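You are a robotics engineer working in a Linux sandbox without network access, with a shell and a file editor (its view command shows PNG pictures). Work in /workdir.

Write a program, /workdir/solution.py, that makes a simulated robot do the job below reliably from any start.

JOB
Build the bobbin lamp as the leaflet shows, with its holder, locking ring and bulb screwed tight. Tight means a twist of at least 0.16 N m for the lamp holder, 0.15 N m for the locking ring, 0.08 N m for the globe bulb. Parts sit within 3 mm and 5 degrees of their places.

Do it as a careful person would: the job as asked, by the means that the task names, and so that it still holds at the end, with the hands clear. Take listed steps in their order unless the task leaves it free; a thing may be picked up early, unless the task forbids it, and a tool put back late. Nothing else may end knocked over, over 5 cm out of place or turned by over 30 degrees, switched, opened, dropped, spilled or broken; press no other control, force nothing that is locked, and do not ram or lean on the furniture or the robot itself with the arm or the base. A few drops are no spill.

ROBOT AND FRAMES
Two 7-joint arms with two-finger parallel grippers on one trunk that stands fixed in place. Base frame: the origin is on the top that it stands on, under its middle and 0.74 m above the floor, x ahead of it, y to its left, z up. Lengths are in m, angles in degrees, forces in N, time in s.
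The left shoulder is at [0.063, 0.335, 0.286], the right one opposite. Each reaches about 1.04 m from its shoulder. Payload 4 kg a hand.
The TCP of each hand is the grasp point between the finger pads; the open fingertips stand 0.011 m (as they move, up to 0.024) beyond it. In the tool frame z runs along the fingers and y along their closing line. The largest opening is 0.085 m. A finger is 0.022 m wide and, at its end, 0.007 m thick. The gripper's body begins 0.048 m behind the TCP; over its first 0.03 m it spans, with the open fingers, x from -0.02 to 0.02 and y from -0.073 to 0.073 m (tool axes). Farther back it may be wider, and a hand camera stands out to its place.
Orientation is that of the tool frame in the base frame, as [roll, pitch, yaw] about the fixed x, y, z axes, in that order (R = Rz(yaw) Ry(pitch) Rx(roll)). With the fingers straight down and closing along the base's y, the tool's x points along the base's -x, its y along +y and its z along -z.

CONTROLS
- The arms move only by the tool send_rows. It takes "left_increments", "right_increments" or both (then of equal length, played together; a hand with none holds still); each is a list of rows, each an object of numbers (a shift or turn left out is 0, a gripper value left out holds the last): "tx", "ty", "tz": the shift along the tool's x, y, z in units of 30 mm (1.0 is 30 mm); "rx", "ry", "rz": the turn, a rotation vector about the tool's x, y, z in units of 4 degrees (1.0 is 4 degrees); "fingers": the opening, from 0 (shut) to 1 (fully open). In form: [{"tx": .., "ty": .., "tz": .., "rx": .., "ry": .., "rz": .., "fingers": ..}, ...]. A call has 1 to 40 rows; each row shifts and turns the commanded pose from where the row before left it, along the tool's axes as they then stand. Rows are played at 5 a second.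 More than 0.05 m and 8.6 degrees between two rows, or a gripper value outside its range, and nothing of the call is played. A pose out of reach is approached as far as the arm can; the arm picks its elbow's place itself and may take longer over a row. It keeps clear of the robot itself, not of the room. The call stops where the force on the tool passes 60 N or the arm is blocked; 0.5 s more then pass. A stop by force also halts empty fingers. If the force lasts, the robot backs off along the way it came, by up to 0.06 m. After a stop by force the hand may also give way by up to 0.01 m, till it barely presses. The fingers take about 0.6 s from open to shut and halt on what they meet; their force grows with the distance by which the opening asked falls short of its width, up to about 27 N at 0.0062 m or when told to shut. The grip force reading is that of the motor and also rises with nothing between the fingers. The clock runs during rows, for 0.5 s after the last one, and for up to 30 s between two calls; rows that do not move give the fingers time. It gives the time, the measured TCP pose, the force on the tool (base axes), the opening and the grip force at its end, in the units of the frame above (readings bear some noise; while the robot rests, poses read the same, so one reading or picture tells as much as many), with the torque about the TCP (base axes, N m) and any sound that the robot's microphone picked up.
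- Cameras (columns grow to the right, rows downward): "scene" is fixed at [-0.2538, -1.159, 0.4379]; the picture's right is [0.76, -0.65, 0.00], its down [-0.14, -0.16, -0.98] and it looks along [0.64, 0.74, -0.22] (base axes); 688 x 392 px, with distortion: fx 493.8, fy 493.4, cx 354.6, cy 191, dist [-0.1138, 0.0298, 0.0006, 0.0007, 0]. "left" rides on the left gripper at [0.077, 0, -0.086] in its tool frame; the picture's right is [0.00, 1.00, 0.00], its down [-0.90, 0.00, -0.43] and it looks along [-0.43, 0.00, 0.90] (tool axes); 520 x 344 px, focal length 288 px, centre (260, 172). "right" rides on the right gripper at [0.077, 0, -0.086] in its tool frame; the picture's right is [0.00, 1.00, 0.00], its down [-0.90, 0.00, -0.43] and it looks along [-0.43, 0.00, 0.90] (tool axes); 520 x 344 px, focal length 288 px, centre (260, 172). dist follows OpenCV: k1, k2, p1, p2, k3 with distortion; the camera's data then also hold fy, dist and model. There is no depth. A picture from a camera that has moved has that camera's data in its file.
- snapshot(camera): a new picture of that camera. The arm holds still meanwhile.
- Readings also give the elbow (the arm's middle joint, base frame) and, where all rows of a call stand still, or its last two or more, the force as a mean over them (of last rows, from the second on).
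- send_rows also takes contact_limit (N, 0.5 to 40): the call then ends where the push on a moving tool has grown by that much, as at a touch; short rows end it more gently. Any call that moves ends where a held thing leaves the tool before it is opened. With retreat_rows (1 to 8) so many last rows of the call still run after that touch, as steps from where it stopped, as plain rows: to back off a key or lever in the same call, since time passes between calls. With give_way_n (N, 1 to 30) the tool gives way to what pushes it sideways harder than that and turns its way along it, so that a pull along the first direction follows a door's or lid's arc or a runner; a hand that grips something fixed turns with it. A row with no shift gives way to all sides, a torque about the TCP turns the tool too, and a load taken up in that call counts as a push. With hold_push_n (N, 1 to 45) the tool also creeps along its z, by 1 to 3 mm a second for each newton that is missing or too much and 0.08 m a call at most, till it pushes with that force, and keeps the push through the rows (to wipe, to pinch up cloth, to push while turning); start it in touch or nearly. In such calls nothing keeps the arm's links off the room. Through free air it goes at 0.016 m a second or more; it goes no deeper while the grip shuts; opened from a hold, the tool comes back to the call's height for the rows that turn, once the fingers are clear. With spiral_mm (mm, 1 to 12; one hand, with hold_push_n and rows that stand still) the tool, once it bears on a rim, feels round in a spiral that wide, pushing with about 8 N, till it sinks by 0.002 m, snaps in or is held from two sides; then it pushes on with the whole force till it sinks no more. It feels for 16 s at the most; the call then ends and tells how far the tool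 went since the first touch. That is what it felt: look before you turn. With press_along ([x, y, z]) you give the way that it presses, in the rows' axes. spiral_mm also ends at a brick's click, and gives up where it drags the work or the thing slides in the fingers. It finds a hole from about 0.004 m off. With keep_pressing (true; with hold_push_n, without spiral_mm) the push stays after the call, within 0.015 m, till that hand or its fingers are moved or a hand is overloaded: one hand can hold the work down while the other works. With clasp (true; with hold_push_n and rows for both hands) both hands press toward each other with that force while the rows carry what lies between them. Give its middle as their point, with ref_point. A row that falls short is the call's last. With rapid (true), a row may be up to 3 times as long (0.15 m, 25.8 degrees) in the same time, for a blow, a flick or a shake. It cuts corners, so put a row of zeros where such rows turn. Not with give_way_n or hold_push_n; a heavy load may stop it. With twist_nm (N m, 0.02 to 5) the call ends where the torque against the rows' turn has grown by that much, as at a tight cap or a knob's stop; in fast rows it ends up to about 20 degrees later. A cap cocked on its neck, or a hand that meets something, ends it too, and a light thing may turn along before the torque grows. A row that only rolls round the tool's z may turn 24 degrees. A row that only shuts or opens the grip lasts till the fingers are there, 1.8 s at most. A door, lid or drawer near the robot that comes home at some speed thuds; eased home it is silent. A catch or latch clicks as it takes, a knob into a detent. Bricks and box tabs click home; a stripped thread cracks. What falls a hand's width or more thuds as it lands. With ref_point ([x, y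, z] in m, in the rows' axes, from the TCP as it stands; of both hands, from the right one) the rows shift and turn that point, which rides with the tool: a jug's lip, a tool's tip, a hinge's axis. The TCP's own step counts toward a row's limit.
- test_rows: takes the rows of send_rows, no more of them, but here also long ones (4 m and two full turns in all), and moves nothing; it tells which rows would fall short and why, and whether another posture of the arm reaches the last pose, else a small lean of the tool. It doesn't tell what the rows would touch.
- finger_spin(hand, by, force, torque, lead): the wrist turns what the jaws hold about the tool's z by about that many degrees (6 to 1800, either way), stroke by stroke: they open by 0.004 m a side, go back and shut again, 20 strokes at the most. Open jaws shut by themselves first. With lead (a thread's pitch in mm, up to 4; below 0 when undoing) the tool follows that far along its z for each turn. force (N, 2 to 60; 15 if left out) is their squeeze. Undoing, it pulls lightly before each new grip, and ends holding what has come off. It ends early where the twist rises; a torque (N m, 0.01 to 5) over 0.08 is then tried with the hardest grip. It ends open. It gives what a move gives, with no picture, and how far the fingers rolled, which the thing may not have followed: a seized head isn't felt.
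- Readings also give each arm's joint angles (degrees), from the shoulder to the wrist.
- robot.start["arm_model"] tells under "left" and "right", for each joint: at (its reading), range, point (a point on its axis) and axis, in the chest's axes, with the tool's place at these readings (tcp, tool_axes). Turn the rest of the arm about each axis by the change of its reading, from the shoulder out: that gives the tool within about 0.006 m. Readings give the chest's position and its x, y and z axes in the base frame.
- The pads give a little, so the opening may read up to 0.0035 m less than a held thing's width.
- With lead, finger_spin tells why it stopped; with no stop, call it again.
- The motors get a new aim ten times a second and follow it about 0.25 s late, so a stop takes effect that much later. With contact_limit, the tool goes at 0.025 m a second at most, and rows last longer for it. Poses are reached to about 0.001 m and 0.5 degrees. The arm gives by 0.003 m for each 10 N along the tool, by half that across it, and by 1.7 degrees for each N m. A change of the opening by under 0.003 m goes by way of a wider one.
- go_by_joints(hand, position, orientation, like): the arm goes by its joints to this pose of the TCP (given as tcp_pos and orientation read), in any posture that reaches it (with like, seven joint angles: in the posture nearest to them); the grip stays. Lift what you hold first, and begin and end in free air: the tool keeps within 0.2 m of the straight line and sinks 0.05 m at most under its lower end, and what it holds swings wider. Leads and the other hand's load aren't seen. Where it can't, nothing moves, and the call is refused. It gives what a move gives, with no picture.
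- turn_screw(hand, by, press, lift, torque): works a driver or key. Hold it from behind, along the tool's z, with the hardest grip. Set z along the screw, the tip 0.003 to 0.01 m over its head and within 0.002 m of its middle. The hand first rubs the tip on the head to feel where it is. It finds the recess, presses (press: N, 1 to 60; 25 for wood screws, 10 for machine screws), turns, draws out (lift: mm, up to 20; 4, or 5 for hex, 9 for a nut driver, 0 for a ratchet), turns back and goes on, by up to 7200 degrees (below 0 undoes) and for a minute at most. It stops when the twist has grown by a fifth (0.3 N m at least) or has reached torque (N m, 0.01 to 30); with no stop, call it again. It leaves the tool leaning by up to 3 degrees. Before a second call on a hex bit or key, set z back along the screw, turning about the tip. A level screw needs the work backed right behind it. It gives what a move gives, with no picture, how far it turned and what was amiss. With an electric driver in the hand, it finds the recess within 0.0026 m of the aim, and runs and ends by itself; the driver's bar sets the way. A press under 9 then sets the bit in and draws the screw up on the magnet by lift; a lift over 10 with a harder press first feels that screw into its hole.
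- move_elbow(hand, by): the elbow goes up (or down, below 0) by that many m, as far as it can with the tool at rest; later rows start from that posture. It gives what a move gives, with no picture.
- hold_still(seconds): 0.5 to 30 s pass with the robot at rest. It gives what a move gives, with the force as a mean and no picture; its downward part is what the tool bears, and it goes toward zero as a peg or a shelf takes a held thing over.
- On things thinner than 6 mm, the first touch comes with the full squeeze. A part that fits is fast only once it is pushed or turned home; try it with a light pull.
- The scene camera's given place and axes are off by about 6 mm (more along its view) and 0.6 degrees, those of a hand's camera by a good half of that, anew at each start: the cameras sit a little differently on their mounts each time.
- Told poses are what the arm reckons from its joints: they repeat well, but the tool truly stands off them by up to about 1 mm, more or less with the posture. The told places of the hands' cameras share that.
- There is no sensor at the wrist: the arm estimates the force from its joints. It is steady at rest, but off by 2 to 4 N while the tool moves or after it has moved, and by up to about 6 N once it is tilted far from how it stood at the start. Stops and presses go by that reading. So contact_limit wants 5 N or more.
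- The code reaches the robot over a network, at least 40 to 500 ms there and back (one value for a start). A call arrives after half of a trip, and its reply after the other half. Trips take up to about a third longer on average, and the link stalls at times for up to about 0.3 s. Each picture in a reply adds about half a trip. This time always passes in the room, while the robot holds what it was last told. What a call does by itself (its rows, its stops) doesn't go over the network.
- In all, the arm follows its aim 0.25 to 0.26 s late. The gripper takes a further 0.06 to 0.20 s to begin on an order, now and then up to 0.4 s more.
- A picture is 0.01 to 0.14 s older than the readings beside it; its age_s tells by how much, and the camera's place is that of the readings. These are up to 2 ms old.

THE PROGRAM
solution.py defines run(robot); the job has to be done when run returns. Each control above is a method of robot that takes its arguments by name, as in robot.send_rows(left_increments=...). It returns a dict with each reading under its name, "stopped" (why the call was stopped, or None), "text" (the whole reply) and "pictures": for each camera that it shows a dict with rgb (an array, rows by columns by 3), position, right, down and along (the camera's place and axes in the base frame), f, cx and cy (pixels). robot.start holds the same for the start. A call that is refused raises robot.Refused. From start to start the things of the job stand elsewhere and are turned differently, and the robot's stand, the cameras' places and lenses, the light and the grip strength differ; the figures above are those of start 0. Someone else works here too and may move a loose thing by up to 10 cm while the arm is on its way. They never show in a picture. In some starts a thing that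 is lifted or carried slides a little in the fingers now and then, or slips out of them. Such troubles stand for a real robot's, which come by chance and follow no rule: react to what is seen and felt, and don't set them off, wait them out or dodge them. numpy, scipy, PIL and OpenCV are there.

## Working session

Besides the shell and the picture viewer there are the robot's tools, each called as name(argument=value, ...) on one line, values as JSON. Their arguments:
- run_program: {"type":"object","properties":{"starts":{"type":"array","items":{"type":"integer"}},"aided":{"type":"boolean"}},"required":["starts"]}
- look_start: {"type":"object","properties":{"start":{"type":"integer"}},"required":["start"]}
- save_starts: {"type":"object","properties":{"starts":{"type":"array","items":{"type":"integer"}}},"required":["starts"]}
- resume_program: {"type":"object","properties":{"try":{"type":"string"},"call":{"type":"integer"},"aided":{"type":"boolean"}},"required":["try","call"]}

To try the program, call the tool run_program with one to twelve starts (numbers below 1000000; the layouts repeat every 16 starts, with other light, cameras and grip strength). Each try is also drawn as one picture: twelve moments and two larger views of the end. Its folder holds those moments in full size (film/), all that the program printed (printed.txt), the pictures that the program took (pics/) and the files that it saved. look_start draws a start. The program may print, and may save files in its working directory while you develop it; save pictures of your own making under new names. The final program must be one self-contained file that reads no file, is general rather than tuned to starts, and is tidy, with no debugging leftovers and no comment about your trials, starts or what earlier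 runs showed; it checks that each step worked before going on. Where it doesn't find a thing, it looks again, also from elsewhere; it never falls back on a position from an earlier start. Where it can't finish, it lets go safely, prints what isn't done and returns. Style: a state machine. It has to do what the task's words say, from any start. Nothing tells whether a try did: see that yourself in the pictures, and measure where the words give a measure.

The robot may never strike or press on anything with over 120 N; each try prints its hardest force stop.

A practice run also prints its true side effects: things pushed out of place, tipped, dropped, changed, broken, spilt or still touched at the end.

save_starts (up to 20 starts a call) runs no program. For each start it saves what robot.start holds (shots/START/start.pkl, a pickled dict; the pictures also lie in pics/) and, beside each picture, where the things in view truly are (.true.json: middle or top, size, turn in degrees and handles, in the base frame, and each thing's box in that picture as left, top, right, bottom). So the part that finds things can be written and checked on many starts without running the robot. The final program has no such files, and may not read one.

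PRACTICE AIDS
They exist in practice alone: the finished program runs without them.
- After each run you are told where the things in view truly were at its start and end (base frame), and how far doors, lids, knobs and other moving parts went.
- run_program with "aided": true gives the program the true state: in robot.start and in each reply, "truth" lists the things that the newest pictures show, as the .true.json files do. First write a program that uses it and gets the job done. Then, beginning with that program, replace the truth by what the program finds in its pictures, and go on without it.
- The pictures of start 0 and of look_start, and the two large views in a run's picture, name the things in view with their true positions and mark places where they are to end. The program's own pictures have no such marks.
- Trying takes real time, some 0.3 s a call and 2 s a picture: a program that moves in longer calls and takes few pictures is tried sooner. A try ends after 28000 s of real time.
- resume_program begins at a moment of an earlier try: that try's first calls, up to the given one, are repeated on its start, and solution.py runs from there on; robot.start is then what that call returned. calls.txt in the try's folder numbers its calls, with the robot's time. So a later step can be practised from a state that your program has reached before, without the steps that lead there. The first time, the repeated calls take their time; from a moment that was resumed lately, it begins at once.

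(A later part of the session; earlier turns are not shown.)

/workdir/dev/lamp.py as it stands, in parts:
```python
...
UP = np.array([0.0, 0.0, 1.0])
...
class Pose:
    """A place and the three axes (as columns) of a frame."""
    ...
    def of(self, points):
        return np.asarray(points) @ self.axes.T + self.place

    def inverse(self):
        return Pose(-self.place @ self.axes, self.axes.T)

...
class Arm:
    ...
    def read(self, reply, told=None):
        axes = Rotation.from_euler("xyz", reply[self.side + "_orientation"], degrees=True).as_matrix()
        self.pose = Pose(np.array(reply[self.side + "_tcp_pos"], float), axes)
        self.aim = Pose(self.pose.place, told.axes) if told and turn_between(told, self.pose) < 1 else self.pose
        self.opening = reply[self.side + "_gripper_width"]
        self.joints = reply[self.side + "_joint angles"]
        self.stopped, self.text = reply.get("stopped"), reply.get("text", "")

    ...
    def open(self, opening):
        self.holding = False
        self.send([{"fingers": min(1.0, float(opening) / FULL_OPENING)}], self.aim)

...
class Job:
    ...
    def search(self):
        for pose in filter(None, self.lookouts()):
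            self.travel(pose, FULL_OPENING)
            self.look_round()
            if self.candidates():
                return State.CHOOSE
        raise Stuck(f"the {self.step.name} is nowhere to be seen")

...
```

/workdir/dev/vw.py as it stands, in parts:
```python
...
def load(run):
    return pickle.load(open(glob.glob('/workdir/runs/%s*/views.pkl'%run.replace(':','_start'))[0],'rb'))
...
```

```bash
cd /workdir && grep -n "spacer" runs/038_start2023/log.txt | head -40; sed -n '/CHOOSE spacer #1[01][0-9]/,/CHOOSE green/p' runs/038_start2023/log.txt | cut -c1-230 | head -90
```

```text
27:   85 CHOOSE spacer #36 q3=-15
28:   85 APPROACH spacer #36 q3=-15
31:   89 CLOSE_IN spacer #38 
33:   97 GRASP spacer #41 
36:  103 RECOVER spacer #46 
39:  106 SEARCH spacer #48 
40:  118 CHOOSE spacer #54 
41:  118 APPROACH spacer #54 
44:  124 CLOSE_IN spacer #56 
46:  132 GRASP spacer #59 
48:  137 CARRY spacer #63 
51:  140 INSERT spacer #65 
55:  151 CHECK spacer #70 
77:  196 CHOOSE spacer #91 q3=12
78:  196 APPROACH spacer #91 q3=12
81:  200 CLOSE_IN spacer #93 
83:  209 GRASP spacer #96 
85:  214 CARRY spacer #100 q3=9
88:  217 RECOVER spacer #102 
91:  220 SEARCH spacer #104 
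92:  223 CHOOSE spacer #106 
93:  223 APPROACH spacer #106 
96:  227 CLOSE_IN spacer #108 
98:  233 GRASP spacer #111 
100:  238 CARRY spacer #115 
103:  240 INSERT spacer #117 
105:  243 RECOVER spacer #118 
108:  244 CHECK spacer #119 
114:  258 SEARCH spacer #127 
115:  279 CHOOSE spacer #137 q3=28
116:  279 APPROACH spacer #137 q3=28
119:  291 APPROACH spacer #139 q3=-19
122:  299 CLOSE_IN spacer #141 
124:  305 GRASP spacer #144 
126:  310 CARRY spacer #148 
129:  313 INSERT spacer #150 
133:  324 CHECK spacer #155 
154:  365 CHOOSE spacer #175 
155:  365 SEARCH spacer #175 
156:  492 GIVE_UP spacer #215 
  223 CHOOSE spacer #106 
  223 APPROACH spacer #106 
  223    plan a-0 roll-6 held(0.0,0.0,21.9) way(0.0,0.0,1.0)
  227    #108 seen True (481,-206,16) s0.87 err(-0.4,-0.3,-0.2) tilt 0/0
  227 CLOSE_IN spacer #108 
  230    #110 seen True (480,-207,16) s0.73 err(-1.1,-0.6,-0.4) tilt 0/0
  233 GRASP spacer #111 
  235    shut w26.7 off (0.2,-0.0,0.6)
  238 CARRY spacer #115 
  240    #117 load True s0.72 (0.1,-0.5,23.0) a-1 err(-0.5,-1.0,1.0) tilt 1/0 w26.7
  240    post (579.8,-151.5) err(-0.2,-0.5)
  240 INSERT spacer #117 
  243    #118 send_rows (578.1,-151.9,233.0) F (0.9,0.3,-1.1) w0.0 q (22,35,6,72,-3,73,-1) stopped in row 3: the held thing left the tool 
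  243 RECOVER spacer #118 
  243    open at (-0.6,0.4,210.0) F (0.9,0.3,-1.1)
  244   !! FAILED it slipped out of the fingers
  244 CHECK spacer #119 
  245    #121 sits False (1.5,0.5,0.0) o0.06 v1.00 f0.11
  248    #123 sits False (1.9,1.6,-0.0) o0.07 v1.00 f0.10
  252    #125 sits False (1.9,-1.8,-0.1) o0.07 v1.00 f0.09
  258    #127 sits False (0.4,2.9,-0.0) o0.08 v1.00 f0.11
  258   !! FAILED it does not sit in its place
  258 SEARCH spacer #127 
  279 CHOOSE spacer #137 q3=28
  279 APPROACH spacer #137 q3=28
  279    plan a70 roll83 held(0.0,0.0,19.4) way(0.0,0.0,1.0)
  291    #139 seen False (328,-276,24) s0.69 err(-1.9,-0.3,-0.1) tilt 0/0
  291 APPROACH spacer #139 q3=-19
  291    plan a10 roll18 held(0.0,0.0,19.4) way(0.0,0.0,1.0)
  299    #141 seen True (329,-277,24) s0.80 err(-0.8,-1.2,-0.2) tilt 0/0
  299 CLOSE_IN spacer #141 
  301    #143 seen True (329,-278,24) s0.66 err(-1.5,-1.5,-0.1) tilt 0/0
  305 GRASP spacer #144 
  306    shut w27.3 off (0.4,-0.6,0.7)
  310 CARRY spacer #148 
  313    #150 load True s0.77 (-0.6,-0.7,19.7) a8 err(-2.1,-0.8,0.2) tilt 2/0 w27.3
  313    post (579.9,-151.6) err(-0.1,-0.6)
  313 INSERT spacer #150 
  316    #152 bring (-0.2,-1.1,-0.5) to 201.0 F (2.1,1.8,0.4)
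  319    #153 bring (-0.9,0.8,-0.0) to 193.0 F (-0.8,1.8,0.3)
  323    open at (-1.5,0.3,130.0) F (1.2,1.5,0.7)
  324 CHECK spacer #155 
  326    #157 sits True (-2.9,0.3,0.2) o0.61 v1.00 f1.00
  326 CHOOSE red #157 
  326 APPROACH red #157 
  326    plan a-20 roll-105 held(0.0,0.0,15.7) way(0.0,0.0,1.0)
  332    #159 seen True (434,-339,18) s0.77 err(-0.2,1.2,-0.4) tilt 35/36
  332 CLOSE_IN red #159 q3=23
  332    plan a-20 roll-88 held(0.0,0.0,18.2) way(0.0,0.0,1.0)
  336    #161 seen True (434,-339,19) s0.61 err(-0.1,1.0,0.7) tilt 36/36
  336    plan a-20 roll-97 held(-3.0,0.0,15.7) way(0.0,0.0,1.0)
  341 GRASP red #162 q3=12
  343    shut w44.7 off (-0.1,-0.4,-0.3)
  346 CARRY red #166 q3=20
  351    #168 load True s0.71 (-4.8,-0.6,15.9) a-22 err(-1.3,-0.6,-1.2) tilt 5/3 w44.7
  351    post (579.6,-151.8) err(-0.4,-0.8)
  351 INSERT red #168 
  354    #170 bring (0.1,-0.9,-0.3) to 207.0 F (0.1,2.4,0.1)
  357    #171 bring (-0.5,1.0,1.7) to 199.0 F (-0.8,3.0,4.0)
  362    open at (-1.1,0.7,127.5) F (0.2,0.6,2.0)
  363 CHECK red #173 
  365    #175 sits True (-0.4,0.7,0.2) o0.54 v1.00 f0.95
  365 CHOOSE spacer #175 
  365 SEARCH spacer #175 
  492 GIVE_UP spacer #215 
  492 LEAVE spacer #215 
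  502 real 701 s, cpu 82 s
```

```bash
cd /workdir && sed -n '/CHOOSE pink/,$p' runs/038_start2018/log.txt | cut -c1-330 | head -60
```

```text
  394 CHOOSE pink #202 
  394 APPROACH pink #202 
  394    plan a30 roll8 held(0.0,0.0,19.3) way(0.0,0.0,1.0)
  399    #204 seen False (195,-320,23) s0.50 err(0.1,-0.6,0.6) tilt 0/0
  399 APPROACH pink #204 
  399    plan a30 roll5 held(3.0,0.0,16.8) way(0.0,0.0,1.0)
  402    #206 seen True (195,-319,22) s0.51 err(-0.2,-0.4,0.5) tilt 0/0
  402 CLOSE_IN pink #206 
  404    #208 seen True (195,-319,23) s0.35 err(0.2,-0.5,1.2) tilt 0/0
  408 GRASP pink #209 
  409    shut w37.7 off (0.3,0.1,0.3)
  410   INJECT slide (-0.5,0.0,-6.2)
  412 CARRY pink #213 
  416    #215 load True s0.75 (5.1,0.1,12.6) a34 err(3.6,-3.6,2.8) tilt 4/1 w37.7
  416    post (580.2,-152.3) err(0.2,-0.3)
  416 INSERT pink #215 
  418    #217 bring (-0.2,-0.1,0.2) to 207.0 F (-1.0,0.4,0.9)
  421    #218 send_rows (580.9,-153.5,219.6) F (-2.4,-0.1,0.7) w37.7 q (6,53,4,48,-29,102,-48) stopped in row 7: TOUCH 
  421    #218 bring (-0.5,-0.1,7.2) to 199.0 F (-2.4,-0.1,0.7)
  424    #219 send_rows (580.0,-152.5,212.0) F (-1.0,1.3,0.9) w36.8 q (6,54,4,49,-29,101,-48) the right tool went since the first touch: [-0.0013, 0.0007, -0.0071] stopped in row 3: it sank and bears again, or is held from two sides 
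  425    #220 send_rows (579.8,-152.3,211.3) F (-0.2,0.0,0.7) w36.8 q (6,54,4,49,-29,101,-48) stopped in row 3: TOUCH 
  426    #221 send_rows (579.8,-152.4,210.5) F (0.2,-0.8,0.4) w36.8 q (6,54,4,49,-29,101,-48) stopped in row 3: TOUCH 
  429   !! FAILED it does not go on
  429 CARRY pink #223 
  435    #225 load True s0.83 (3.6,0.1,6.5) a29 err(1.3,7.5,5.3) tilt 6/45 w36.8
  435    post (580.6,-152.4) err(0.6,-0.4)
  435 INSERT pink #225 
  438    #227 bring (-0.2,-0.2,-1.0) to 207.0 F (1.6,0.0,-0.2)
  440    #228 send_rows (580.2,-153.3,210.2) F (0.0,-1.0,-0.3) w36.8 q (29,50,-6,55,27,94,49) stopped in row 9: TOUCH 
  440    #228 bring (-0.2,0.4,3.9) to 199.0 F (0.0,-1.0,-0.3)
  450    #229 send_rows (577.0,-160.4,203.8) F (-0.4,-0.5,0.7) w36.8 q (28,49,-6,57,27,93,48) the right tool went since the first touch: [-0.0034, -0.007, -0.0061] stopped in row 3: it sank and bears again, or is held from two sides 
  452    open at (-2.5,-8.9,165.5) F (1.0,-3.4,1.6)
  454 CHECK pink #231 
  455    #232 send_rows (576.6,-159.6,238.6) F (1.3,-1.5,-1.4) w49.9 q (28,48,-6,54,27,97,50) heard: thud, thud, thud 
  455    #233 sits False (0.4,-0.6,0.1) o0.27 v1.00 f0.00
  459    #235 sits False (-1.0,-1.2,-0.0) o0.33 v1.00 f0.00
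  463    #237 sits False (-1.9,0.8,0.0) o0.33 v1.00 f0.00
  468    #239 sits False (-0.8,-1.7,0.0) o0.29 v1.00 f0.00
  468   !! FAILED it does not sit in its place
  468 SEARCH pink #239 q3=-11
  585 GIVE_UP pink #281 q3=-12
  585 LEAVE pink #281 q3=-12
  592 real 1007 s, cpu 85 s
```

```bash
cd /workdir/dev && W=0 SC=1.3 N=3 python vw.py 038:2023/117,121,123,125,127,157 && cp ../pics/a.png ../pics/b.png; W=420 SC=2.5 N=3 python vw.py 038:2018/215,225 ; cat ../runs/038_start2023/printed.txt; ls ../runs/038_start2023
```

```text
first spacer: it slipped out of the fingers
second spacer: it slipped out of the fingers
second spacer: it slipped out of the fingers
second spacer: it does not sit in its place
Stopped, as the third spacer is nowhere to be seen. Not done: third spacer, green bobbin, fourth spacer, pink bobbin, neck collar, lamp holder, shade, locking ring, globe bulb.
calls.txt
film
film.png
log.txt
pics
printed.txt
solution.py
views.pkl
```

View /workdir/pics/b.png

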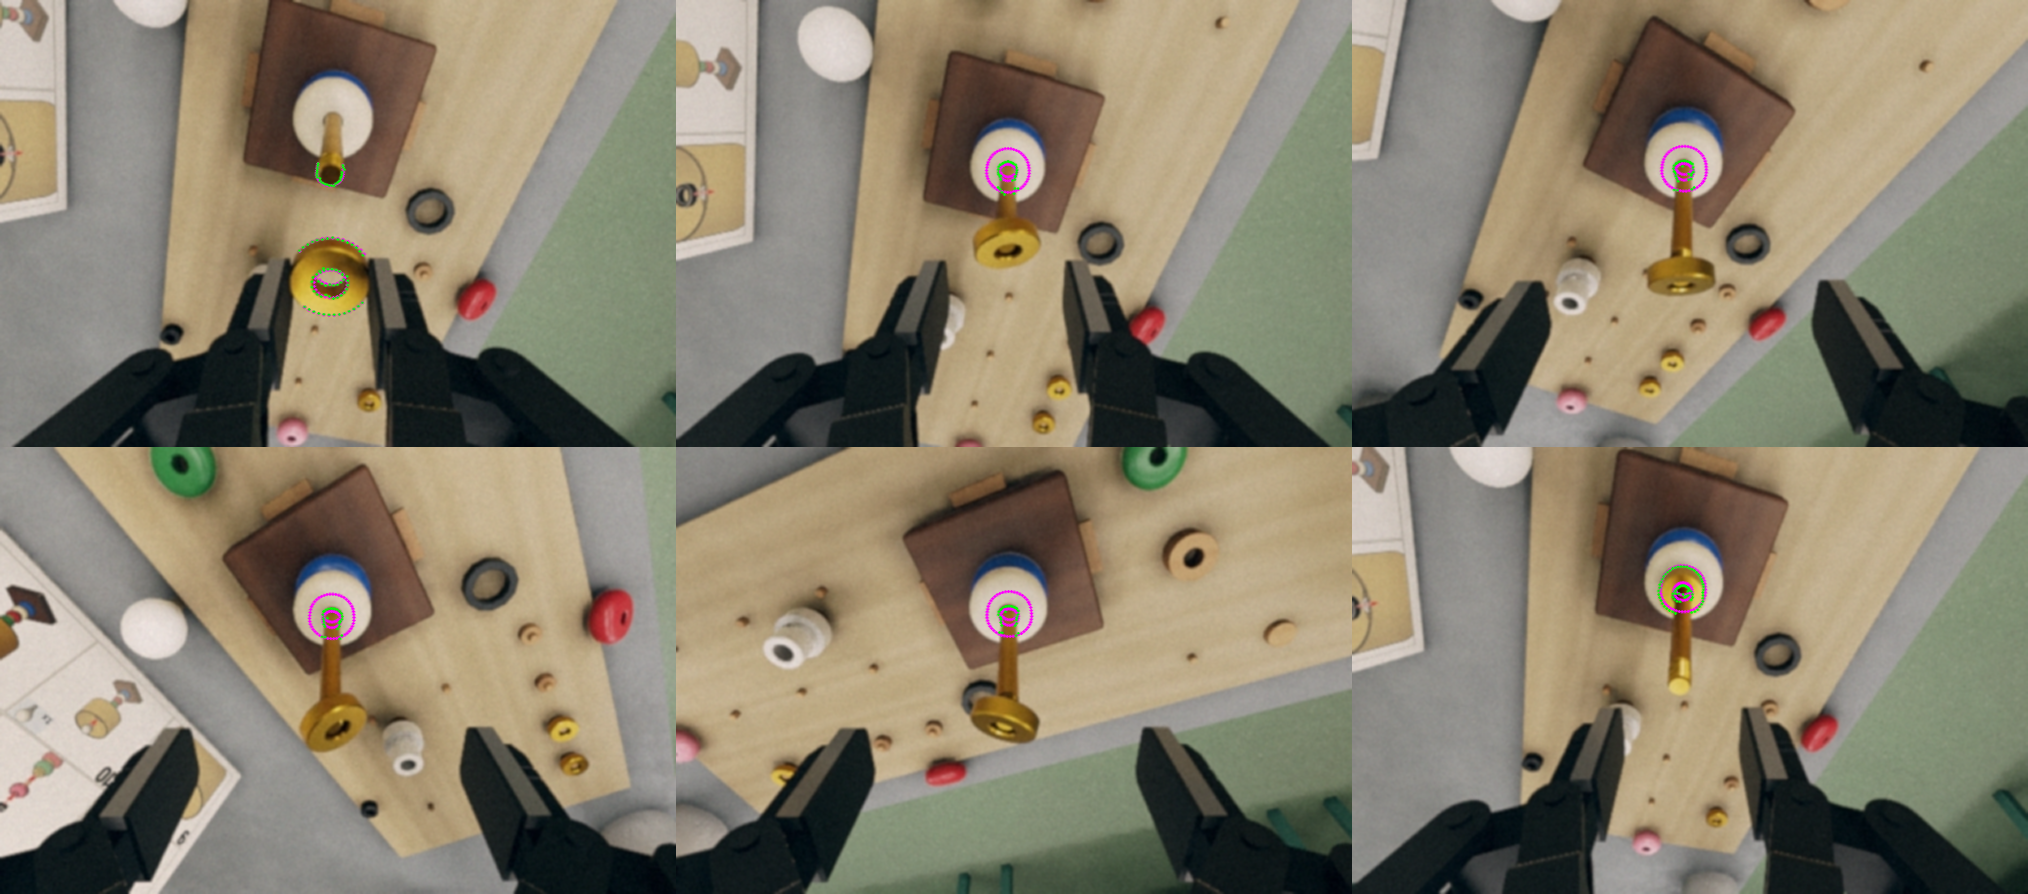

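View /workdir/pics/a.png

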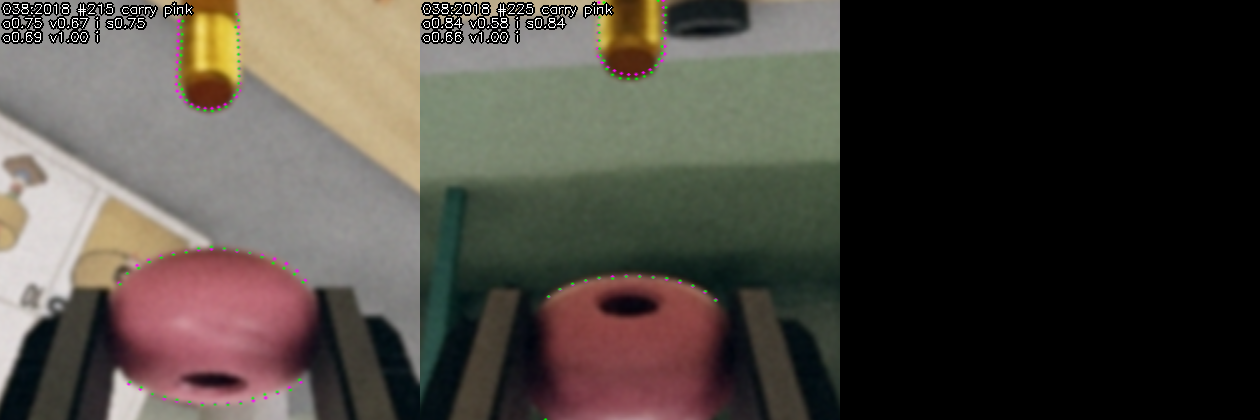

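```bash
cd /workdir && cat > /tmp/slips.py <<'E'
import glob,re,collections
n=0;C=collections.Counter()
for f in sorted(glob.glob('runs/*/log.txt')):
    L=open(f).read().split('\n')
    if not any('MAKE_ROOM' in l for l in L[:4]): continue
    n+=1;st='';inj=False;t0=0;out=[]
    for i,l in enumerate(L):
        m=re.match(r' *(\d+) ([A-Z_]+) (\w*) #(\d+)',l)
        if m:
            if m.group(2)=='RECOVER' and not any('INJECT drop' in x for x in L[max(0,i-4):i]):
                pos=re.search(r'open at (\S+)',' '.join(L[i:i+3]))
                out.append('%s:%s dt%d %s'%(st,m.group(3),int(m.group(1))-t0,pos and pos.group(1)));C[st]+=1
            st=m.group(2)
        if 'shut w' in l: t0=int(l.split()[0])
    if out: print(f.split('/')[1],out)
print(n,C)
E
python /tmp/slips.py; grep -c slipped runs/032*/printed.txt
```

```text
025_start30 ['GRASP:blue dt3 (-272.3,19.8,133.8)']
025_start47 ['GRASP:cream dt4 (-354.2,34.9,135.3)']
031_start255 ['GRASP:holder dt4 (290.6,-171.0,151.6)']
031_start54 ['GRASP:shade dt3 (289.6,-71.5,167.4)']
038_start2014 ['GRASP:spacer dt3 (-251.2,-124.2,131.8)']
038_start2021 ['GRASP:shade dt5 (280.5,77.5,162.0)']
038_start2023 ['INSERT:spacer dt8 (-0.6,0.4,210.0)']
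66 Counter({'GRASP': 6, 'INSERT': 1})
runs/032_start1000/printed.txt:0
runs/032_start1001/printed.txt:0
runs/032_start1002/printed.txt:0
runs/032_start1003/printed.txt:0
runs/032_start1004/printed.txt:0
runs/032_start1005/printed.txt:0
runs/032_start1006/printed.txt:1
runs/032_start1007/printed.txt:1
runs/032_start1008/printed.txt:3
runs/032_start1009/printed.txt:0
runs/032_start1010/printed.txt:0
runs/032_start1011/printed.txt:0
```

```bash
cd /workdir/dev && cat > t36.py <<'E'
from vw import *
import re
NAME = {0.052: 'blue', 0.048: 'cream', 0.044: 'red', 0.041: 'green', 0.037: 'pink'}
def kind(t):
    n = t['name']
    if 'bobbin' in n: return NAME.get(t['size'][0], n)
    return {'brass spacer': 'spacer', 'neck collar': 'collar', 'leaf shade': 'shade', 'lamp holder': 'holder', 'locking ring': 'ring', 'globe bulb': 'bulb', 'lamp plinth': 'plinth'}.get(n, n)
def true(e,k,p):
    ts=[t for t in e['truth'] or [] if kind(t)==k]
    return min(ts,key=lambda t:np.linalg.norm(np.array(t['centre'])-p),default=None)
rows=[]
for f in sorted(glob.glob('/workdir/runs/*/views.pkl')):
    try: es=pickle.load(open(f,'rb'))
    except Exception: continue
    name=f.split('/')[-2];g=None;n=0
    for e in es:
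        if e['state']=='grasp' and e['truth'] and e['target']:
            t=true(e,e['target'][0],e['target'][1]);g=t and (e,Pose(*e['hand']).inverse().of(t['centre']))
        elif e['state']=='carry' and g and e['load'] and e['truth']:
            H=Pose(*e['hand']);t=true(e,e['load'][0],H.of(e['load'][1]))
            if t:
                d=H.inverse().of(t['centre'])-g[1];n+=1
                gv=-UP@H.axes
                if np.hypot(d[0],d[2])>0.0025 and e['load'][0]!='shade':print(name,e['n'],e['load'][0],(d*1e3).round(1),'grav',gv.round(2),'tilt',t['tilt'],'w%.1f'%(e['opening']*1e3))
                rows.append(d)
            g=None
print(len(rows))
E
python t36.py
```

```text
022_start29 213 holder [-0.3  0.5  2.8] grav [ 1.   -0.    0.05] tilt 5 w37.6
025_start38 46 spacer [ 2.1 -1.8  2.8] grav [-0.01  0.    1.  ] tilt 1 w26.9
025_start46 102 red [ 2.1 -1.3  1.8] grav [-0.42  0.    0.91] tilt 2 w44.8
025_start46 277 bulb [-2.7 -0.2 -5.6] grav [0.5  0.   0.86] tilt 2 w42.0
026_start48 111 spacer [1.5 0.2 4. ] grav [0.18 0.   0.98] tilt 8 w26.8
026_start50 254 holder [-0.2  0.4  8.5] grav [ 0. -0.  1.] tilt 2 w26.9
026_start53 28 blue [2.1 0.5 2.5] grav [ 0.51 -0.    0.86] tilt 3 w52.0
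031_start237 28 blue [ 3.9 -1.6  4.8] grav [ 0.83 -0.    0.56] tilt 4 w52.5
031_start255 225 holder [2.  0.2 9.5] grav [ 0.98 -0.   -0.18] tilt 9 w37.2
031_start266 172 pink [-1.7  1.3 -2.4] grav [0.18 0.   0.98] tilt 3 w38.0
033_start1004 83 spacer [ 2.3 -1.2 -1.2] grav [0.18 0.   0.98] tilt 1 w26.9
033_start1008 65 cream [-0.5 -1.4  3.3] grav [0. 0. 1.] tilt 1 w49.1
038_start2013 28 blue [-2.   1.2  1.8] grav [ 0.83 -0.    0.56] tilt 4 w53.3
038_start2013 226 holder [2.3 1.5 1.6] grav [ 1.   -0.    0.06] tilt 1 w37.7
038_start2019 334 bulb [-1.8 -0.1  2.2] grav [0.17 0.   0.98] tilt 0 w44.0
038_start2021 168 green [-4.5 -0.6 -2.6] grav [-0.17 -0.    0.99] tilt 1 w40.4
806
```

```bash
cd /workdir && sed -n '/CHOOSE ring/,$p' runs/038_start2022/log.txt | cut -c1-360 | sed 's/q ([^)]*)//' | head -80; grep -h -B6 -A2 "first touch" runs/0{22,25,26,31,33,38}*/log.txt | grep -E "load|bring|first touch" | sed 's/q ([^)]*)//; s/send_rows.*first touch://' | cut -c1-130 | head -70
```

```text
  682 CHOOSE ring #305 
  682 APPROACH ring #305 
  682    plan a-30 roll38 held(0.0,0.0,19.3) way(0.0,0.0,1.0)
  688    #307 seen True (681,-27,15) s0.38 err(-0.8,-0.7,-0.5) tilt 30/32
  688 CLOSE_IN ring #307 
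  688    plan a-30 roll29 held(-6.0,0.0,19.3) way(0.0,0.0,1.0)
  691    #309 seen True (681,-29,14) s0.35 err(-1.1,-2.7,-1.8) tilt 31/32
  691    plan a-30 roll38 held(-3.0,0.0,19.3) way(0.0,0.0,1.0)
  695 GRASP ring #310 
  697    shut w42.5 off (-1.0,-0.4,-0.6)
  700   INJECT drop in grasp (677.0,-24.9,126.1)
  702 RECOVER ring #315 
  702    open at (101.9,124.8,108.9) F (-1.0,0.6,1.4)
  704   !! FAILED it slipped out of the fingers
  705 SEARCH ring #317 
  710 CHOOSE ring #319 q3=-22
  710 APPROACH ring #319 q3=-22
  710    plan a-0 roll-1 held(0.0,0.0,19.3) way(0.0,0.0,1.0)
  719    #321 seen True (631,7,6) s0.67 err(-0.8,-0.7,0.2) tilt 0/180
  719 CLOSE_IN ring #321 q3=-8
  722    #323 seen True (631,7,6) s0.54 err(-1.3,-0.9,0.4) tilt 0/180
  725 GRASP ring #324 
  728    shut w41.6 off (-0.3,-0.0,-0.8)
  731 CARRY ring #328 q3=-8
  735    #330 load True s0.82 (1.1,0.0,18.3) a-2 err(-1.5,-0.9,0.6) tilt 2/180 w41.6
  735    post (579.3,-151.8) err(-0.7,-0.8)
  735 INSERT ring #330 q3=-9
  738    #332 bring (-0.2,0.8,0.1) to 252.0 F (1.2,-2.4,1.5)
  741    #333 bring (0.4,-0.4,-0.3) to 244.0 F (-1.3,-0.2,1.1)
  743    open at (0.8,0.0,230.9) F (0.3,-1.1,2.5)
  744 SCREW ring #335 q3=-8
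  757    #337 finger_spin (578.4,-152.5,256.0) F (-0.3,-0.6,1.0) w49.9  fingers rolled: 2.0 strokes: 2 stopped: the twist at the wrist rose to the torque asked for 
  757   !! FAILED it jams before it is home
  766    #338 finger_spin (579.4,-153.3,257.0) F (-0.2,0.0,-0.6) w40.7  fingers rolled: -92.0 strokes: 2 
  767 CHECK ring #339 q3=-24
  768    #341 sits True (-0.7,0.7,-0.3) o0.53 v1.00 f0.86
  768 SCREW ring #341 q3=-25
  836    #344 finger_spin (579.7,-152.8,256.0) F (-0.9,-0.4,1.1) w27.3  fingers rolled: 542.0 strokes: 5 stopped: the grip shut on nothing 
  859    #346 finger_spin (579.3,-152.0,245.8) F (-1.5,-0.4,-1.0) w62.0  fingers rolled: 298.0 strokes: 3 
  877    #348 finger_spin (578.6,-152.1,245.2) F (0.0,-1.8,1.1) w62.0  fingers rolled: 120.0 strokes: 2 
  894    #350 finger_spin (579.4,-151.4,245.3) F (-0.4,0.8,-1.1) w62.0  fingers rolled: 120.0 strokes: 2 
  912    #352 finger_spin (579.2,-151.8,245.6) F (-0.4,-1.2,1.1) w63.1  fingers rolled: 120.0 strokes: 2 
  930    #354 finger_spin (579.4,-152.0,244.8) F (-1.1,-1.4,1.2) w63.1  fingers rolled: 120.0 strokes: 2 
  930   !! FAILED it does not get tight
  930 CHECK ring #354 q3=29
  931    #356 sits True (-1.5,-1.9,-0.4) o0.48 v1.00 f0.86
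  931 SCREW ring #356 q3=29
  980    #359 finger_spin (579.6,-152.1,255.7) F (-0.5,0.1,1.7) w26.8  fingers rolled: 350.0 strokes: 3 stopped: the grip shut on nothing 
 1017    #361 finger_spin (579.6,-152.6,247.1) F (-0.7,-0.6,-0.3) w64.0  fingers rolled: 490.0 strokes: 4 
 1034    #363 finger_spin (579.8,-151.7,245.2) F (-1.2,-0.2,1.6) w63.6  fingers rolled: 120.0 strokes: 2 
 1052    #365 finger_spin (578.6,-150.6,244.5) F (-1.0,-0.3,0.7) w63.6  fingers rolled: 120.0 strokes: 2 
 1070    #367 finger_spin (579.5,-151.7,244.4) F (0.6,-1.1,1.3) w63.6  fingers rolled: 120.0 strokes: 2 
 1088    #369 finger_spin (579.1,-150.9,244.7) F (-0.3,-0.1,1.4) w63.6  fingers rolled: 120.0 strokes: 2 
 1088   !! FAILED it does not get tight
 1088 CHECK ring #369 q3=27
 1090    #371 sits True (-1.6,-1.7,-0.3) o0.53 v1.00 f0.90
 1090 SCREW ring #371 q3=27
 1112    #374 finger_spin (579.9,-152.2,255.6) F (0.1,0.8,0.4) w41.1  fingers rolled: 2.0 strokes: 2 stopped: the twist at the wrist rose to the torque asked for 
 1112   !! FAILED it jams before it is home
 1121    #375 finger_spin (579.1,-152.5,256.3) F (0.3,0.3,1.9) w40.7  fingers rolled: -92.0 strokes: 2 
 1122 CHECK ring #376 q3=-20
 1124    #378 sits True (-0.2,0.6,-0.3) o0.54 v1.00 f0.88
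 1124 SCREW ring #378 q3=-20
 1148    #381 finger_spin (578.8,-151.9,255.9) F (0.8,-1.2,0.2) w49.9  fingers rolled: 72.0 strokes: 3 stopped: the twist at the wrist rose to the torque asked for 
 1210    #383 finger_spin (579.9,-151.1,251.1) F (0.4,-1.1,1.9) w61.6  fingers rolled: 768.0 strokes: 5 
 1228    #385 finger_spin (578.2,-152.4,244.1) F (-0.8,-1.5,0.1) w61.6  fingers rolled: 120.0 strokes: 2 
 1245    #387 finger_spin (578.7,-151.7,245.6) F (-0.1,-0.9,2.4) w61.6  fingers rolled: 120.0 strokes: 2 
 1263    #389 finger_spin (577.8,-151.1,245.7) F (-1.6,-1.0,-0.7) w62.0  fingers rolled: 120.0 strokes: 2 
 1280    #391 finger_spin (578.9,-152.0,244.4) F (-1.0,0.3,0.1) w61.6  fingers rolled: 120.0 strokes: 2 
 1280   !! FAILED it does not get tight
 1280 CHECK ring #391 q3=30
 1282    #393 sits True (-1.8,-1.1,-0.3) o0.57 v1.00 f0.88
 1282 SCREW ring #393 q3=31
 1306    #396 finger_spin (578.4,-152.1,255.6) F (-0.7,-0.5,0.6) w49.9  fingers rolled: 1.0 strokes: 2 stopped: the twist at the wrist rose to the torque asked for 
 1306   !! FAILED it jams before it is home
 1314    #397 finger_spin (579.4,-153.1,256.4) F (1.8,-0.8,1.2) w40.7  fingers rolled: -91.0 strokes: 2 
 1316 CHECK ring #398 q3=-20
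 1318    #400 sits True (-0.7,0.8,-0.3) o0.57 v1.00 f0.90
 1318 SCREW ring #400 q3=-20
 1359    #403 finger_spin (579.7,-152.3,255.3) F (0.2,-0.7,2.9) w27.3  fingers rolled: 234.0 strokes: 3 stopped: the grip shut on nothing 
  139    #64 load True s0.52 (0.5,-0.0,20.3) a29 err(-5.2,3.5,-1.0) tilt 1/0 w49.6
  142    #66 bring (-0.3,0.2,0.7) to 207.0 F (-1.1,-1.3,1.6)
  145    #67 bring (0.8,-0.1,3.1) to 199.0 F (-2.2,-0.6,1.4)
  149    #68  [-0.0017, 0.0024, -0.0103] stopped in row 3: it sank and bears again, or is held from two sides 
   61    #28 load True s0.86 (-0.6,-0.4,15.3) a29 err(-0.9,0.4,0.2) tilt 2/2 w53.6
   64    #30 bring (-0.0,0.8,0.0) to 207.0 F (-2.5,0.1,0.6)
   66    #31 bring (0.7,-0.3,5.8) to 199.0 F (-1.9,-0.2,-0.7)
   78    #32  [-0.0024, 0.0031, -0.0802] 
  101    #47 load True s0.72 (-2.6,-0.6,19.4) a-3 err(-0.6,-1.0,-0.1) tilt 3/3 w27.9
  104    #49 bring (-0.6,0.5,0.2) to 201.0 F (-2.6,0.8,-0.1)
  106    #50 bring (0.3,-0.5,5.7) to 193.0 F (-1.7,1.9,1.9)
  114    #51  [-0.0028, 0.0011, -0.0722] stopped in row 3: it sank and bears again, or is held from two sides 
  168    #84 load True s0.73 (-1.3,-0.6,18.2) a-3 err(0.2,-0.5,-0.4) tilt 3/2 w27.3
  171    #86 bring (-0.3,-0.2,-0.3) to 201.0 F (-1.3,0.2,0.0)
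  173    #87 bring (-0.2,0.4,5.0) to 193.0 F (-2.4,0.0,0.7)
  180    #88  [-0.0012, 0.0001, -0.0704] stopped in row 3: it sank and bears again, or is held from two sides 
  202    #102 load True s0.80 (-0.2,-0.6,15.0) a-1 err(0.2,-0.4,-0.0) tilt 1/1 w46.0
  204    #104 bring (0.0,0.5,-0.6) to 207.0 F (-0.4,0.5,1.3)
  207    #105 bring (-0.5,0.6,5.1) to 199.0 F (-1.1,1.4,2.4)
  214    #106  [-0.0025, 0.0002, -0.073] stopped in row 3: it sank and bears again, or is held from two sides 
  235    #120 load True s0.79 (-1.1,-0.7,18.7) a8 err(-0.1,-1.3,0.3) tilt 2/3 w27.9
  237    #122 bring (0.2,-0.5,0.0) to 201.0 F (0.0,-0.7,-0.2)
  240    #123 bring (-1.5,1.0,3.5) to 193.0 F (-2.5,1.5,1.8)
  262    #124  [-0.0032, -0.0008, 0.001] 
  286    #138 load True s0.75 (-0.4,-0.5,15.2) a-9 err(-0.5,-0.7,-0.4) tilt 0/3 w41.2
  289    #140 bring (-0.0,-0.2,-0.4) to 207.0 F (-0.1,1.9,1.1)
  291    #141 bring (1.3,0.7,4.8) to 199.0 F (-0.7,1.7,4.8)
  301    #142  [-0.0045, -0.0002, -0.0701] stopped in row 3: it sank and bears again, or is held from two sides 
  322    #156 load True s0.83 (-2.1,-0.7,18.7) a8 err(-0.6,-0.6,-0.0) tilt 2/1 w27.9
  325    #158 bring (0.2,0.5,-0.3) to 201.0 F (0.2,2.4,0.0)
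  327    #159 bring (-0.4,-0.8,5.9) to 193.0 F (-0.2,0.2,1.6)
  334    #160  [-0.002, 0.0022, -0.0503] stopped in row 3: it sank and bears again, or is held from two sides 
  386    #193 load True s0.92 (1.4,-0.7,21.8) a19 err(0.5,-1.0,0.3) tilt 1/1 w22.1
  389    #195 bring (0.8,0.0,-0.6) to 203.0 F (0.1,1.9,0.7)
  391    #196 bring (-1.4,0.1,2.5) to 195.0 F (-0.5,0.4,-0.5)
  410    #197  [-0.0044, -0.0012, -0.0003] 
  431    #211 load True s0.73 (0.4,-0.5,30.7) a-0 err(0.3,-0.7,0.9) tilt 1/0 w27.3
  434    #213 bring (0.4,0.1,-0.3) to 226.0 F (-0.7,2.8,0.7)
  436    #214 bring (-0.1,0.0,6.2) to 218.0 F (-0.1,1.7,1.9)
  442    #215  [-0.0023, 0.0015, -0.0065] stopped in row 3: it sank and bears again, or is held from two sides 
  569    #235 load True s0.83 (-22.1,-85.3,48.9) a-30 err(0.8,-0.0,0.2) tilt 2/2 w5.3
  572    #237 bring (0.2,-0.5,-0.2) to 270.0 F (-1.8,0.5,-0.8)
  575    #238 bring (-0.3,0.2,4.1) to 262.0 F (-0.7,1.4,0.4)
  580    #239  [0.0013, -0.0038, -0.0301] stopped in row 3: it sank and bears again, or is held from two sides 
  582    #240 bring (-0.3,0.8,-2.2) to 256.0 F (-3.6,1.9,-1.3)
  606    #256 load True s0.90 (-1.5,-0.8,18.3) a-11 err(0.4,-1.0,0.4) tilt 1/0 w42.8
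  609    #258 bring (-0.7,-0.2,-0.2) to 252.0 F (-0.4,-0.1,0.5)
  612    #259 bring (0.2,0.6,5.9) to 244.0 F (-0.9,0.7,1.6)
  617    #260  [-0.003, 0.0006, -0.0168] stopped in row 3: it sank and bears again, or is held from two sides 
  146    #82 load True s0.77 (-1.3,-0.3,18.4) a-1 err(0.8,-1.3,0.8) tilt 1/2 w28.1
  148    #84 bring (-0.7,0.2,-1.2) to 201.0 F (-0.1,-0.7,-0.3)
  150    #85 bring (-0.6,0.4,2.6) to 193.0 F (-3.8,-1.1,3.4)
  166    #86  [-0.0019, -0.0012, 0.0015] stopped in row 3: it sank and bears again, or is held from two sides 
  185    #100 load True s0.81 (-0.3,-0.0,15.1) a-9 err(0.9,-1.5,1.1) tilt 0/2 w44.8
  187    #102 bring (-0.2,0.0,-0.2) to 207.0 F (-0.2,-2.0,1.5)
  190    #103 bring (0.2,0.3,4.4) to 199.0 F (-1.2,-2.3,1.1)
  197    #104  [-0.0025, -0.0004, -0.0729] stopped in row 3: it sank and bears again, or is held from two sides 
  327    #197 load True s0.71 (-3.5,-0.2,20.9) a-11 err(0.6,-1.8,0.2) tilt 1/0 w21.2
  329    #199 bring (-0.9,0.0,-0.5) to 203.0 F (0.0,-1.1,0.5)
  331    #200 bring (-0.4,0.6,3.7) to 195.0 F (-1.7,0.9,1.6)
  350    #201  [-0.0016, 0.0, -0.0026] 
   89    #46 load True s0.73 (-1.3,0.0,18.7) a-2 err(-0.0,-1.3,0.4) tilt 2/1 w28.1
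   91    #48 bring (-0.3,-0.1,-0.4) to 201.0 F (0.2,1.1,-0.9)
   93    #49 bring (-0.9,0.1,3.7) to 193.0 F (-1.3,0.7,0.1)
  100    #50  [-0.0008, 0.0001, -0.0693] stopped in row 3: it sank and bears again, or is held from two sides 
  148    #82 load True s0.83 (-2.1,-0.0,18.2) a-3 err(-0.2,-1.2,-0.1) tilt 3/2 w28.1
  150    #84 bring (-0.4,-0.4,0.0) to 201.0 F (1.0,0.1,-0.7)
  153    #85 bring (0.3,-0.1,5.3) to 193.0 F (-0.2,0.3,0.7)
  162    #86  [-0.0028, -0.0002, -0.0705] stopped in row 3: it sank and bears again, or is held from two sides 
  180    #100 load True s0.84 (-1.2,0.2,14.4) a-2 err(0.7,-1.5,1.1) tilt 1/1 w45.9
```

```bash
cd /workdir && for r in runs/0{25,31,38}*; do awk '/SCREW/{k=$3} /finger_spin/ && k=="ring"{print}' $r/log.txt | sed 's/q ([^)]*)//; s/stopped: the twist at the wrist rose to the torque asked for/TORQ/; s/fingers rolled//; s/finger_spin//; s/strokes: //' | cut -c7-130 | head -3 | sed "s|^|$(basename $r | cut -c1-3,10-) |"; done; sed -n '335,346p' runs/038_start2022/calls.txt | cut -c1-200
```

```text
02520    #284  (580.6,-151.7,241.4) F (-0.2,-1.9,0.3) w62.0  : 731.0 7 TORQ 
02520    #286  (580.6,-152.0,245.0) F (-0.7,-1.3,0.8) w62.0  : 2.0 2 TORQ 
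02525    #262  (578.4,-150.7,245.1) F (2.0,0.4,0.2) w62.7  : 731.0 7 TORQ 
02525    #264  (578.5,-150.9,245.2) F (0.9,-0.5,-0.1) w62.1  : 1.0 2 TORQ 
02526    #272  (579.5,-151.2,244.4) F (-0.1,-1.1,-0.8) w61.6  : 682.0 6 TORQ 
02526    #274  (579.7,-150.5,245.6) F (-0.8,-0.6,0.4) w61.6  : 2.0 2 TORQ 
02528    #264  (580.4,-151.2,245.4) F (-0.5,-0.9,-0.4) w61.6  : 723.0 7 TORQ 
02528    #266  (580.2,-151.1,245.3) F (-0.6,-1.5,-0.7) w61.9  : 1.0 2 TORQ 
02530    #277  (580.1,-151.0,245.3) F (-0.7,-0.1,0.9) w62.1  : 720.0 7 TORQ 
02530    #279  (578.6,-150.7,246.1) F (-0.4,0.0,-0.1) w62.1  : 1.0 2 TORQ 
02531    #265  (580.0,-151.6,245.9) F (0.3,-0.2,0.3) w63.6  : 716.0 6 TORQ 
02531    #267  (579.9,-151.1,245.7) F (0.1,0.5,0.7) w61.6  : 2.0 2 TORQ 
02538    #277  (580.6,-150.3,245.2) F (1.0,2.3,1.0) w63.2  : 682.0 6 TORQ 
02538    #279  (580.6,-149.4,246.5) F (-1.7,3.1,0.8) w62.8  : 2.0 2 TORQ 
02544    #268  (580.4,-151.4,246.5) F (0.9,-0.2,0.3) w63.5  : 730.0 7 TORQ 
02544    #270  (581.4,-151.3,245.6) F (0.2,0.4,0.2) w63.2  : 2.0 2 TORQ 
02545    #277  (579.4,-151.3,241.9) F (0.9,-1.6,1.5) w61.6  : 721.0 7 TORQ 
02545    #279  (580.0,-151.1,245.4) F (-0.3,-2.2,-0.1) w61.6  : 2.0 2 TORQ 
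02546    #261  (580.1,-151.3,245.8) F (0.7,-0.5,-1.0) w61.6  : 721.0 7 TORQ 
02546    #263  (580.1,-151.1,245.2) F (0.5,-0.8,0.0) w61.6  : 2.0 2 TORQ 
02547    #277  (580.5,-151.6,244.5) F (-0.3,-0.7,1.4) w63.6  : 715.0 7 TORQ 
02547    #279  (580.1,-151.0,245.4) F (-0.5,1.6,0.5) w61.5  : 1.0 2 TORQ 
0255    #266  (580.8,-151.2,244.2) F (1.5,-1.8,-0.5) w62.7  : 731.0 7 TORQ 
0255    #268  (580.9,-151.6,245.3) F (1.3,-0.5,-1.6) w62.1  : 2.0 2 TORQ 
031211    #261  (579.9,-151.6,245.2) F (0.0,0.0,0.3) w63.6  : 682.0 6 TORQ 
031211    #263  (579.0,-152.3,246.5) F (-0.2,0.2,0.6) w64.0  : 1.0 2 TORQ 
031214    #259  (579.1,-151.4,245.6) F (-0.3,0.5,-0.5) w63.5  : 723.0 7 TORQ 
031214    #261  (579.5,-151.7,245.7) F (-1.7,0.9,-0.7) w63.5  : 2.0 2 TORQ 
031224    #260  (580.3,-150.7,245.3) F (1.2,0.9,1.9) w63.6  : 731.0 7 TORQ 
031224    #262  (580.4,-150.7,245.3) F (-0.6,0.5,-1.1) w61.5  : 2.0 2 TORQ 
031232    #264  (580.3,-151.8,245.4) F (-0.5,-0.7,-1.6) w61.9  : 721.0 7 TORQ 
031232    #266  (580.8,-151.8,245.5) F (-0.1,-1.2,-1.9) w61.9  : 1.0 2 TORQ 
031237    #278  (578.8,-150.0,243.4) F (-1.4,-0.4,-1.1) w61.6  : 721.0 7 TORQ 
031237    #280  (579.1,-149.9,245.7) F (-1.4,0.3,0.8) w61.6  : 2.0 2 TORQ 
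031241    #266  (579.9,-149.8,245.3) F (2.1,-0.5,-0.8) w64.0  : 732.0 6 TORQ 
031241    #268  (579.7,-149.7,245.1) F (2.3,-0.9,-0.1) w61.9  : 2.0 2 TORQ 
031252    #262  (579.5,-151.3,245.4) F (1.1,0.2,0.3) w63.6  : 731.0 7 TORQ 
031252    #264  (580.3,-151.5,245.6) F (2.5,1.2,-0.5) w61.6  : 2.0 2 TORQ 
031255    #279  (579.2,-150.9,245.6) F (0.1,2.2,1.3) w64.0  : 730.0 7 TORQ 
031255    #281  (579.2,-150.8,245.4) F (-0.2,2.7,0.9) w62.0  : 2.0 2 TORQ 
031259    #259  (580.8,-150.0,244.8) F (0.2,-0.2,1.3) w63.6  : 721.0 7 TORQ 
031259    #261  (580.2,-150.7,245.9) F (0.0,-0.8,0.7) w63.2  : 1.0 2 TORQ 
031266    #259  (580.8,-151.0,240.8) F (0.7,-1.1,-0.1) w62.0  : 721.0 7 TORQ 
031266    #261  (580.2,-151.1,245.3) F (-0.7,-2.5,-2.6) w62.0  : 1.0 2 TORQ 
03152    #273  (580.3,-150.0,245.0) F (-0.2,-2.3,0.7) w62.1  : 840.0 6 
03152    #275  (579.8,-150.9,245.4) F (-1.8,-1.4,-2.0) w62.1  : 120.0 2 
03152    #277  (580.2,-150.1,245.1) F (-0.7,-1.3,-0.8) w62.7  : 84.0 3 TORQ 
03154    #296  (580.3,-151.4,246.7) F (-0.8,0.4,1.4) w63.3  : 720.0 7 TORQ 
03154    #298  (580.1,-151.4,245.7) F (-0.1,0.2,1.8) w63.3  : 1.0 2 TORQ 
0382013    #329  (578.7,-151.8,245.6) F (1.6,0.9,-0.2) w64.0  : 723.0 6 TORQ 
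0382013    #331  (579.3,-152.5,245.3) F (1.2,-0.6,-0.2) w61.9  : 1.0 2 TORQ 
0382014    #274  (580.3,-150.8,241.4) F (0.9,0.1,0.4) w61.6  : 699.0 6 TORQ 
0382014    #276  (579.6,-151.9,245.9) F (0.4,0.6,1.2) w61.6  : 1.0 2 TORQ 
0382015    #338  (579.8,-150.8,247.3) F (-0.6,1.1,0.9) w62.7  : 716.0 6 TORQ 
0382015    #340  (580.4,-152.1,245.6) F (-0.2,1.8,0.3) w61.6  : 1.0 2 TORQ 
0382016    #306  (580.2,-151.5,244.1) F (2.5,-0.1,-0.5) w64.0  : 742.0 6 TORQ 
0382016    #308  (580.4,-151.2,245.2) F (0.4,-1.1,-3.4) w61.9  : 1.0 2 TORQ 
0382019    #305  (580.5,-151.5,246.4) F (-0.8,-1.3,-1.0) w63.2  : 721.0 7 TORQ 
0382019    #307  (580.3,-151.8,245.4) F (-0.5,-0.3,-0.9) w63.2  : 1.0 2 TORQ 
0382020    #306  (579.4,-151.9,245.2) F (-1.3,0.5,-0.3) w62.8  : 721.0 7 TORQ 
0382020    #308  (579.4,-152.2,245.2) F (-1.0,1.9,-1.9) w61.6  : 2.0 2 TORQ 
0382021    #386  (578.6,-151.6,239.8) F (1.7,0.2,0.4) w62.8  : 731.0 7 TORQ 
0382021    #388  (578.7,-151.7,245.7) F (2.6,-1.2,-1.7) w62.0  : 2.0 2 TORQ 
0382022    #337  (578.4,-152.5,256.0) F (-0.3,-0.6,1.0) w49.9  : 2.0 2 TORQ 
0382022    #338  (579.4,-153.3,257.0) F (-0.2,0.0,-0.6) w40.7  : -92.0 2 
0382022    #344  (579.7,-152.8,256.0) F (-0.9,-0.4,1.1) w27.3  : 542.0 5 stopped: the grip shut on nothing 
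335 744.2 s send_rows
336 745.2 s send_rows
337 757.4 s finger_spin
338 765.8 s finger_spin
339 767.0 s send_rows
340 768.5 s send_rows
341 768.8 s snapshot
342 774.3 s send_rows
343 778.3 s send_rows
344 835.7 s finger_spin
345 836.9 s send_rows
346 858.7 s finger_spin
```

```bash
cd /workdir/dev && W=520 SC=3 N=3 python vw.py 038:2022/341,356,371,378,393 038:2020/check; python - <<'E'
from vw import *
es=load('038:2022')
for e in es:
    if e['n'] in (330,341,356,371,378,393,400):
        print(e['n'],[(t['name'][:8],t['centre'],t['tilt'],t.get('turn')) for t in e['truth'] if t['name'] in('locking ring','leaf shade','lamp holder')])
E
```

```text
330 [('leaf sha', [0.579, -0.152, 0.241], 1, None), ('lamp hol', [0.58, -0.151, 0.214], 0, None), ('locking ', [0.541, -0.162, 0.308], 180, None)]
341 [('leaf sha', [0.579, -0.152, 0.241], 0, None), ('lamp hol', [0.579, -0.152, 0.214], 0, None), ('locking ', [0.579, -0.151, 0.226], 179, None)]
356 [('leaf sha', [0.58, -0.151, 0.241], 1, None), ('lamp hol', [0.579, -0.152, 0.214], 0, None), ('locking ', [0.579, -0.152, 0.226], 178, None)]
371 [('leaf sha', [0.579, -0.152, 0.241], 0, None), ('lamp hol', [0.579, -0.152, 0.214], 0, None), ('locking ', [0.579, -0.151, 0.226], 180, None)]
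378 [('leaf sha', [0.579, -0.152, 0.241], 0, None), ('lamp hol', [0.579, -0.152, 0.214], 0, None), ('locking ', [0.58, -0.152, 0.226], 180, None)]
393 [('leaf sha', [0.579, -0.151, 0.241], 0, None), ('lamp hol', [0.579, -0.152, 0.214], 0, None), ('locking ', [0.58, -0.151, 0.226], 180, None)]
400 [('leaf sha', [0.579, -0.152, 0.241], 0, None), ('lamp hol', [0.579, -0.152, 0.214], 0, None), ('locking ', [0.58, -0.151, 0.226], 179, None)]
```

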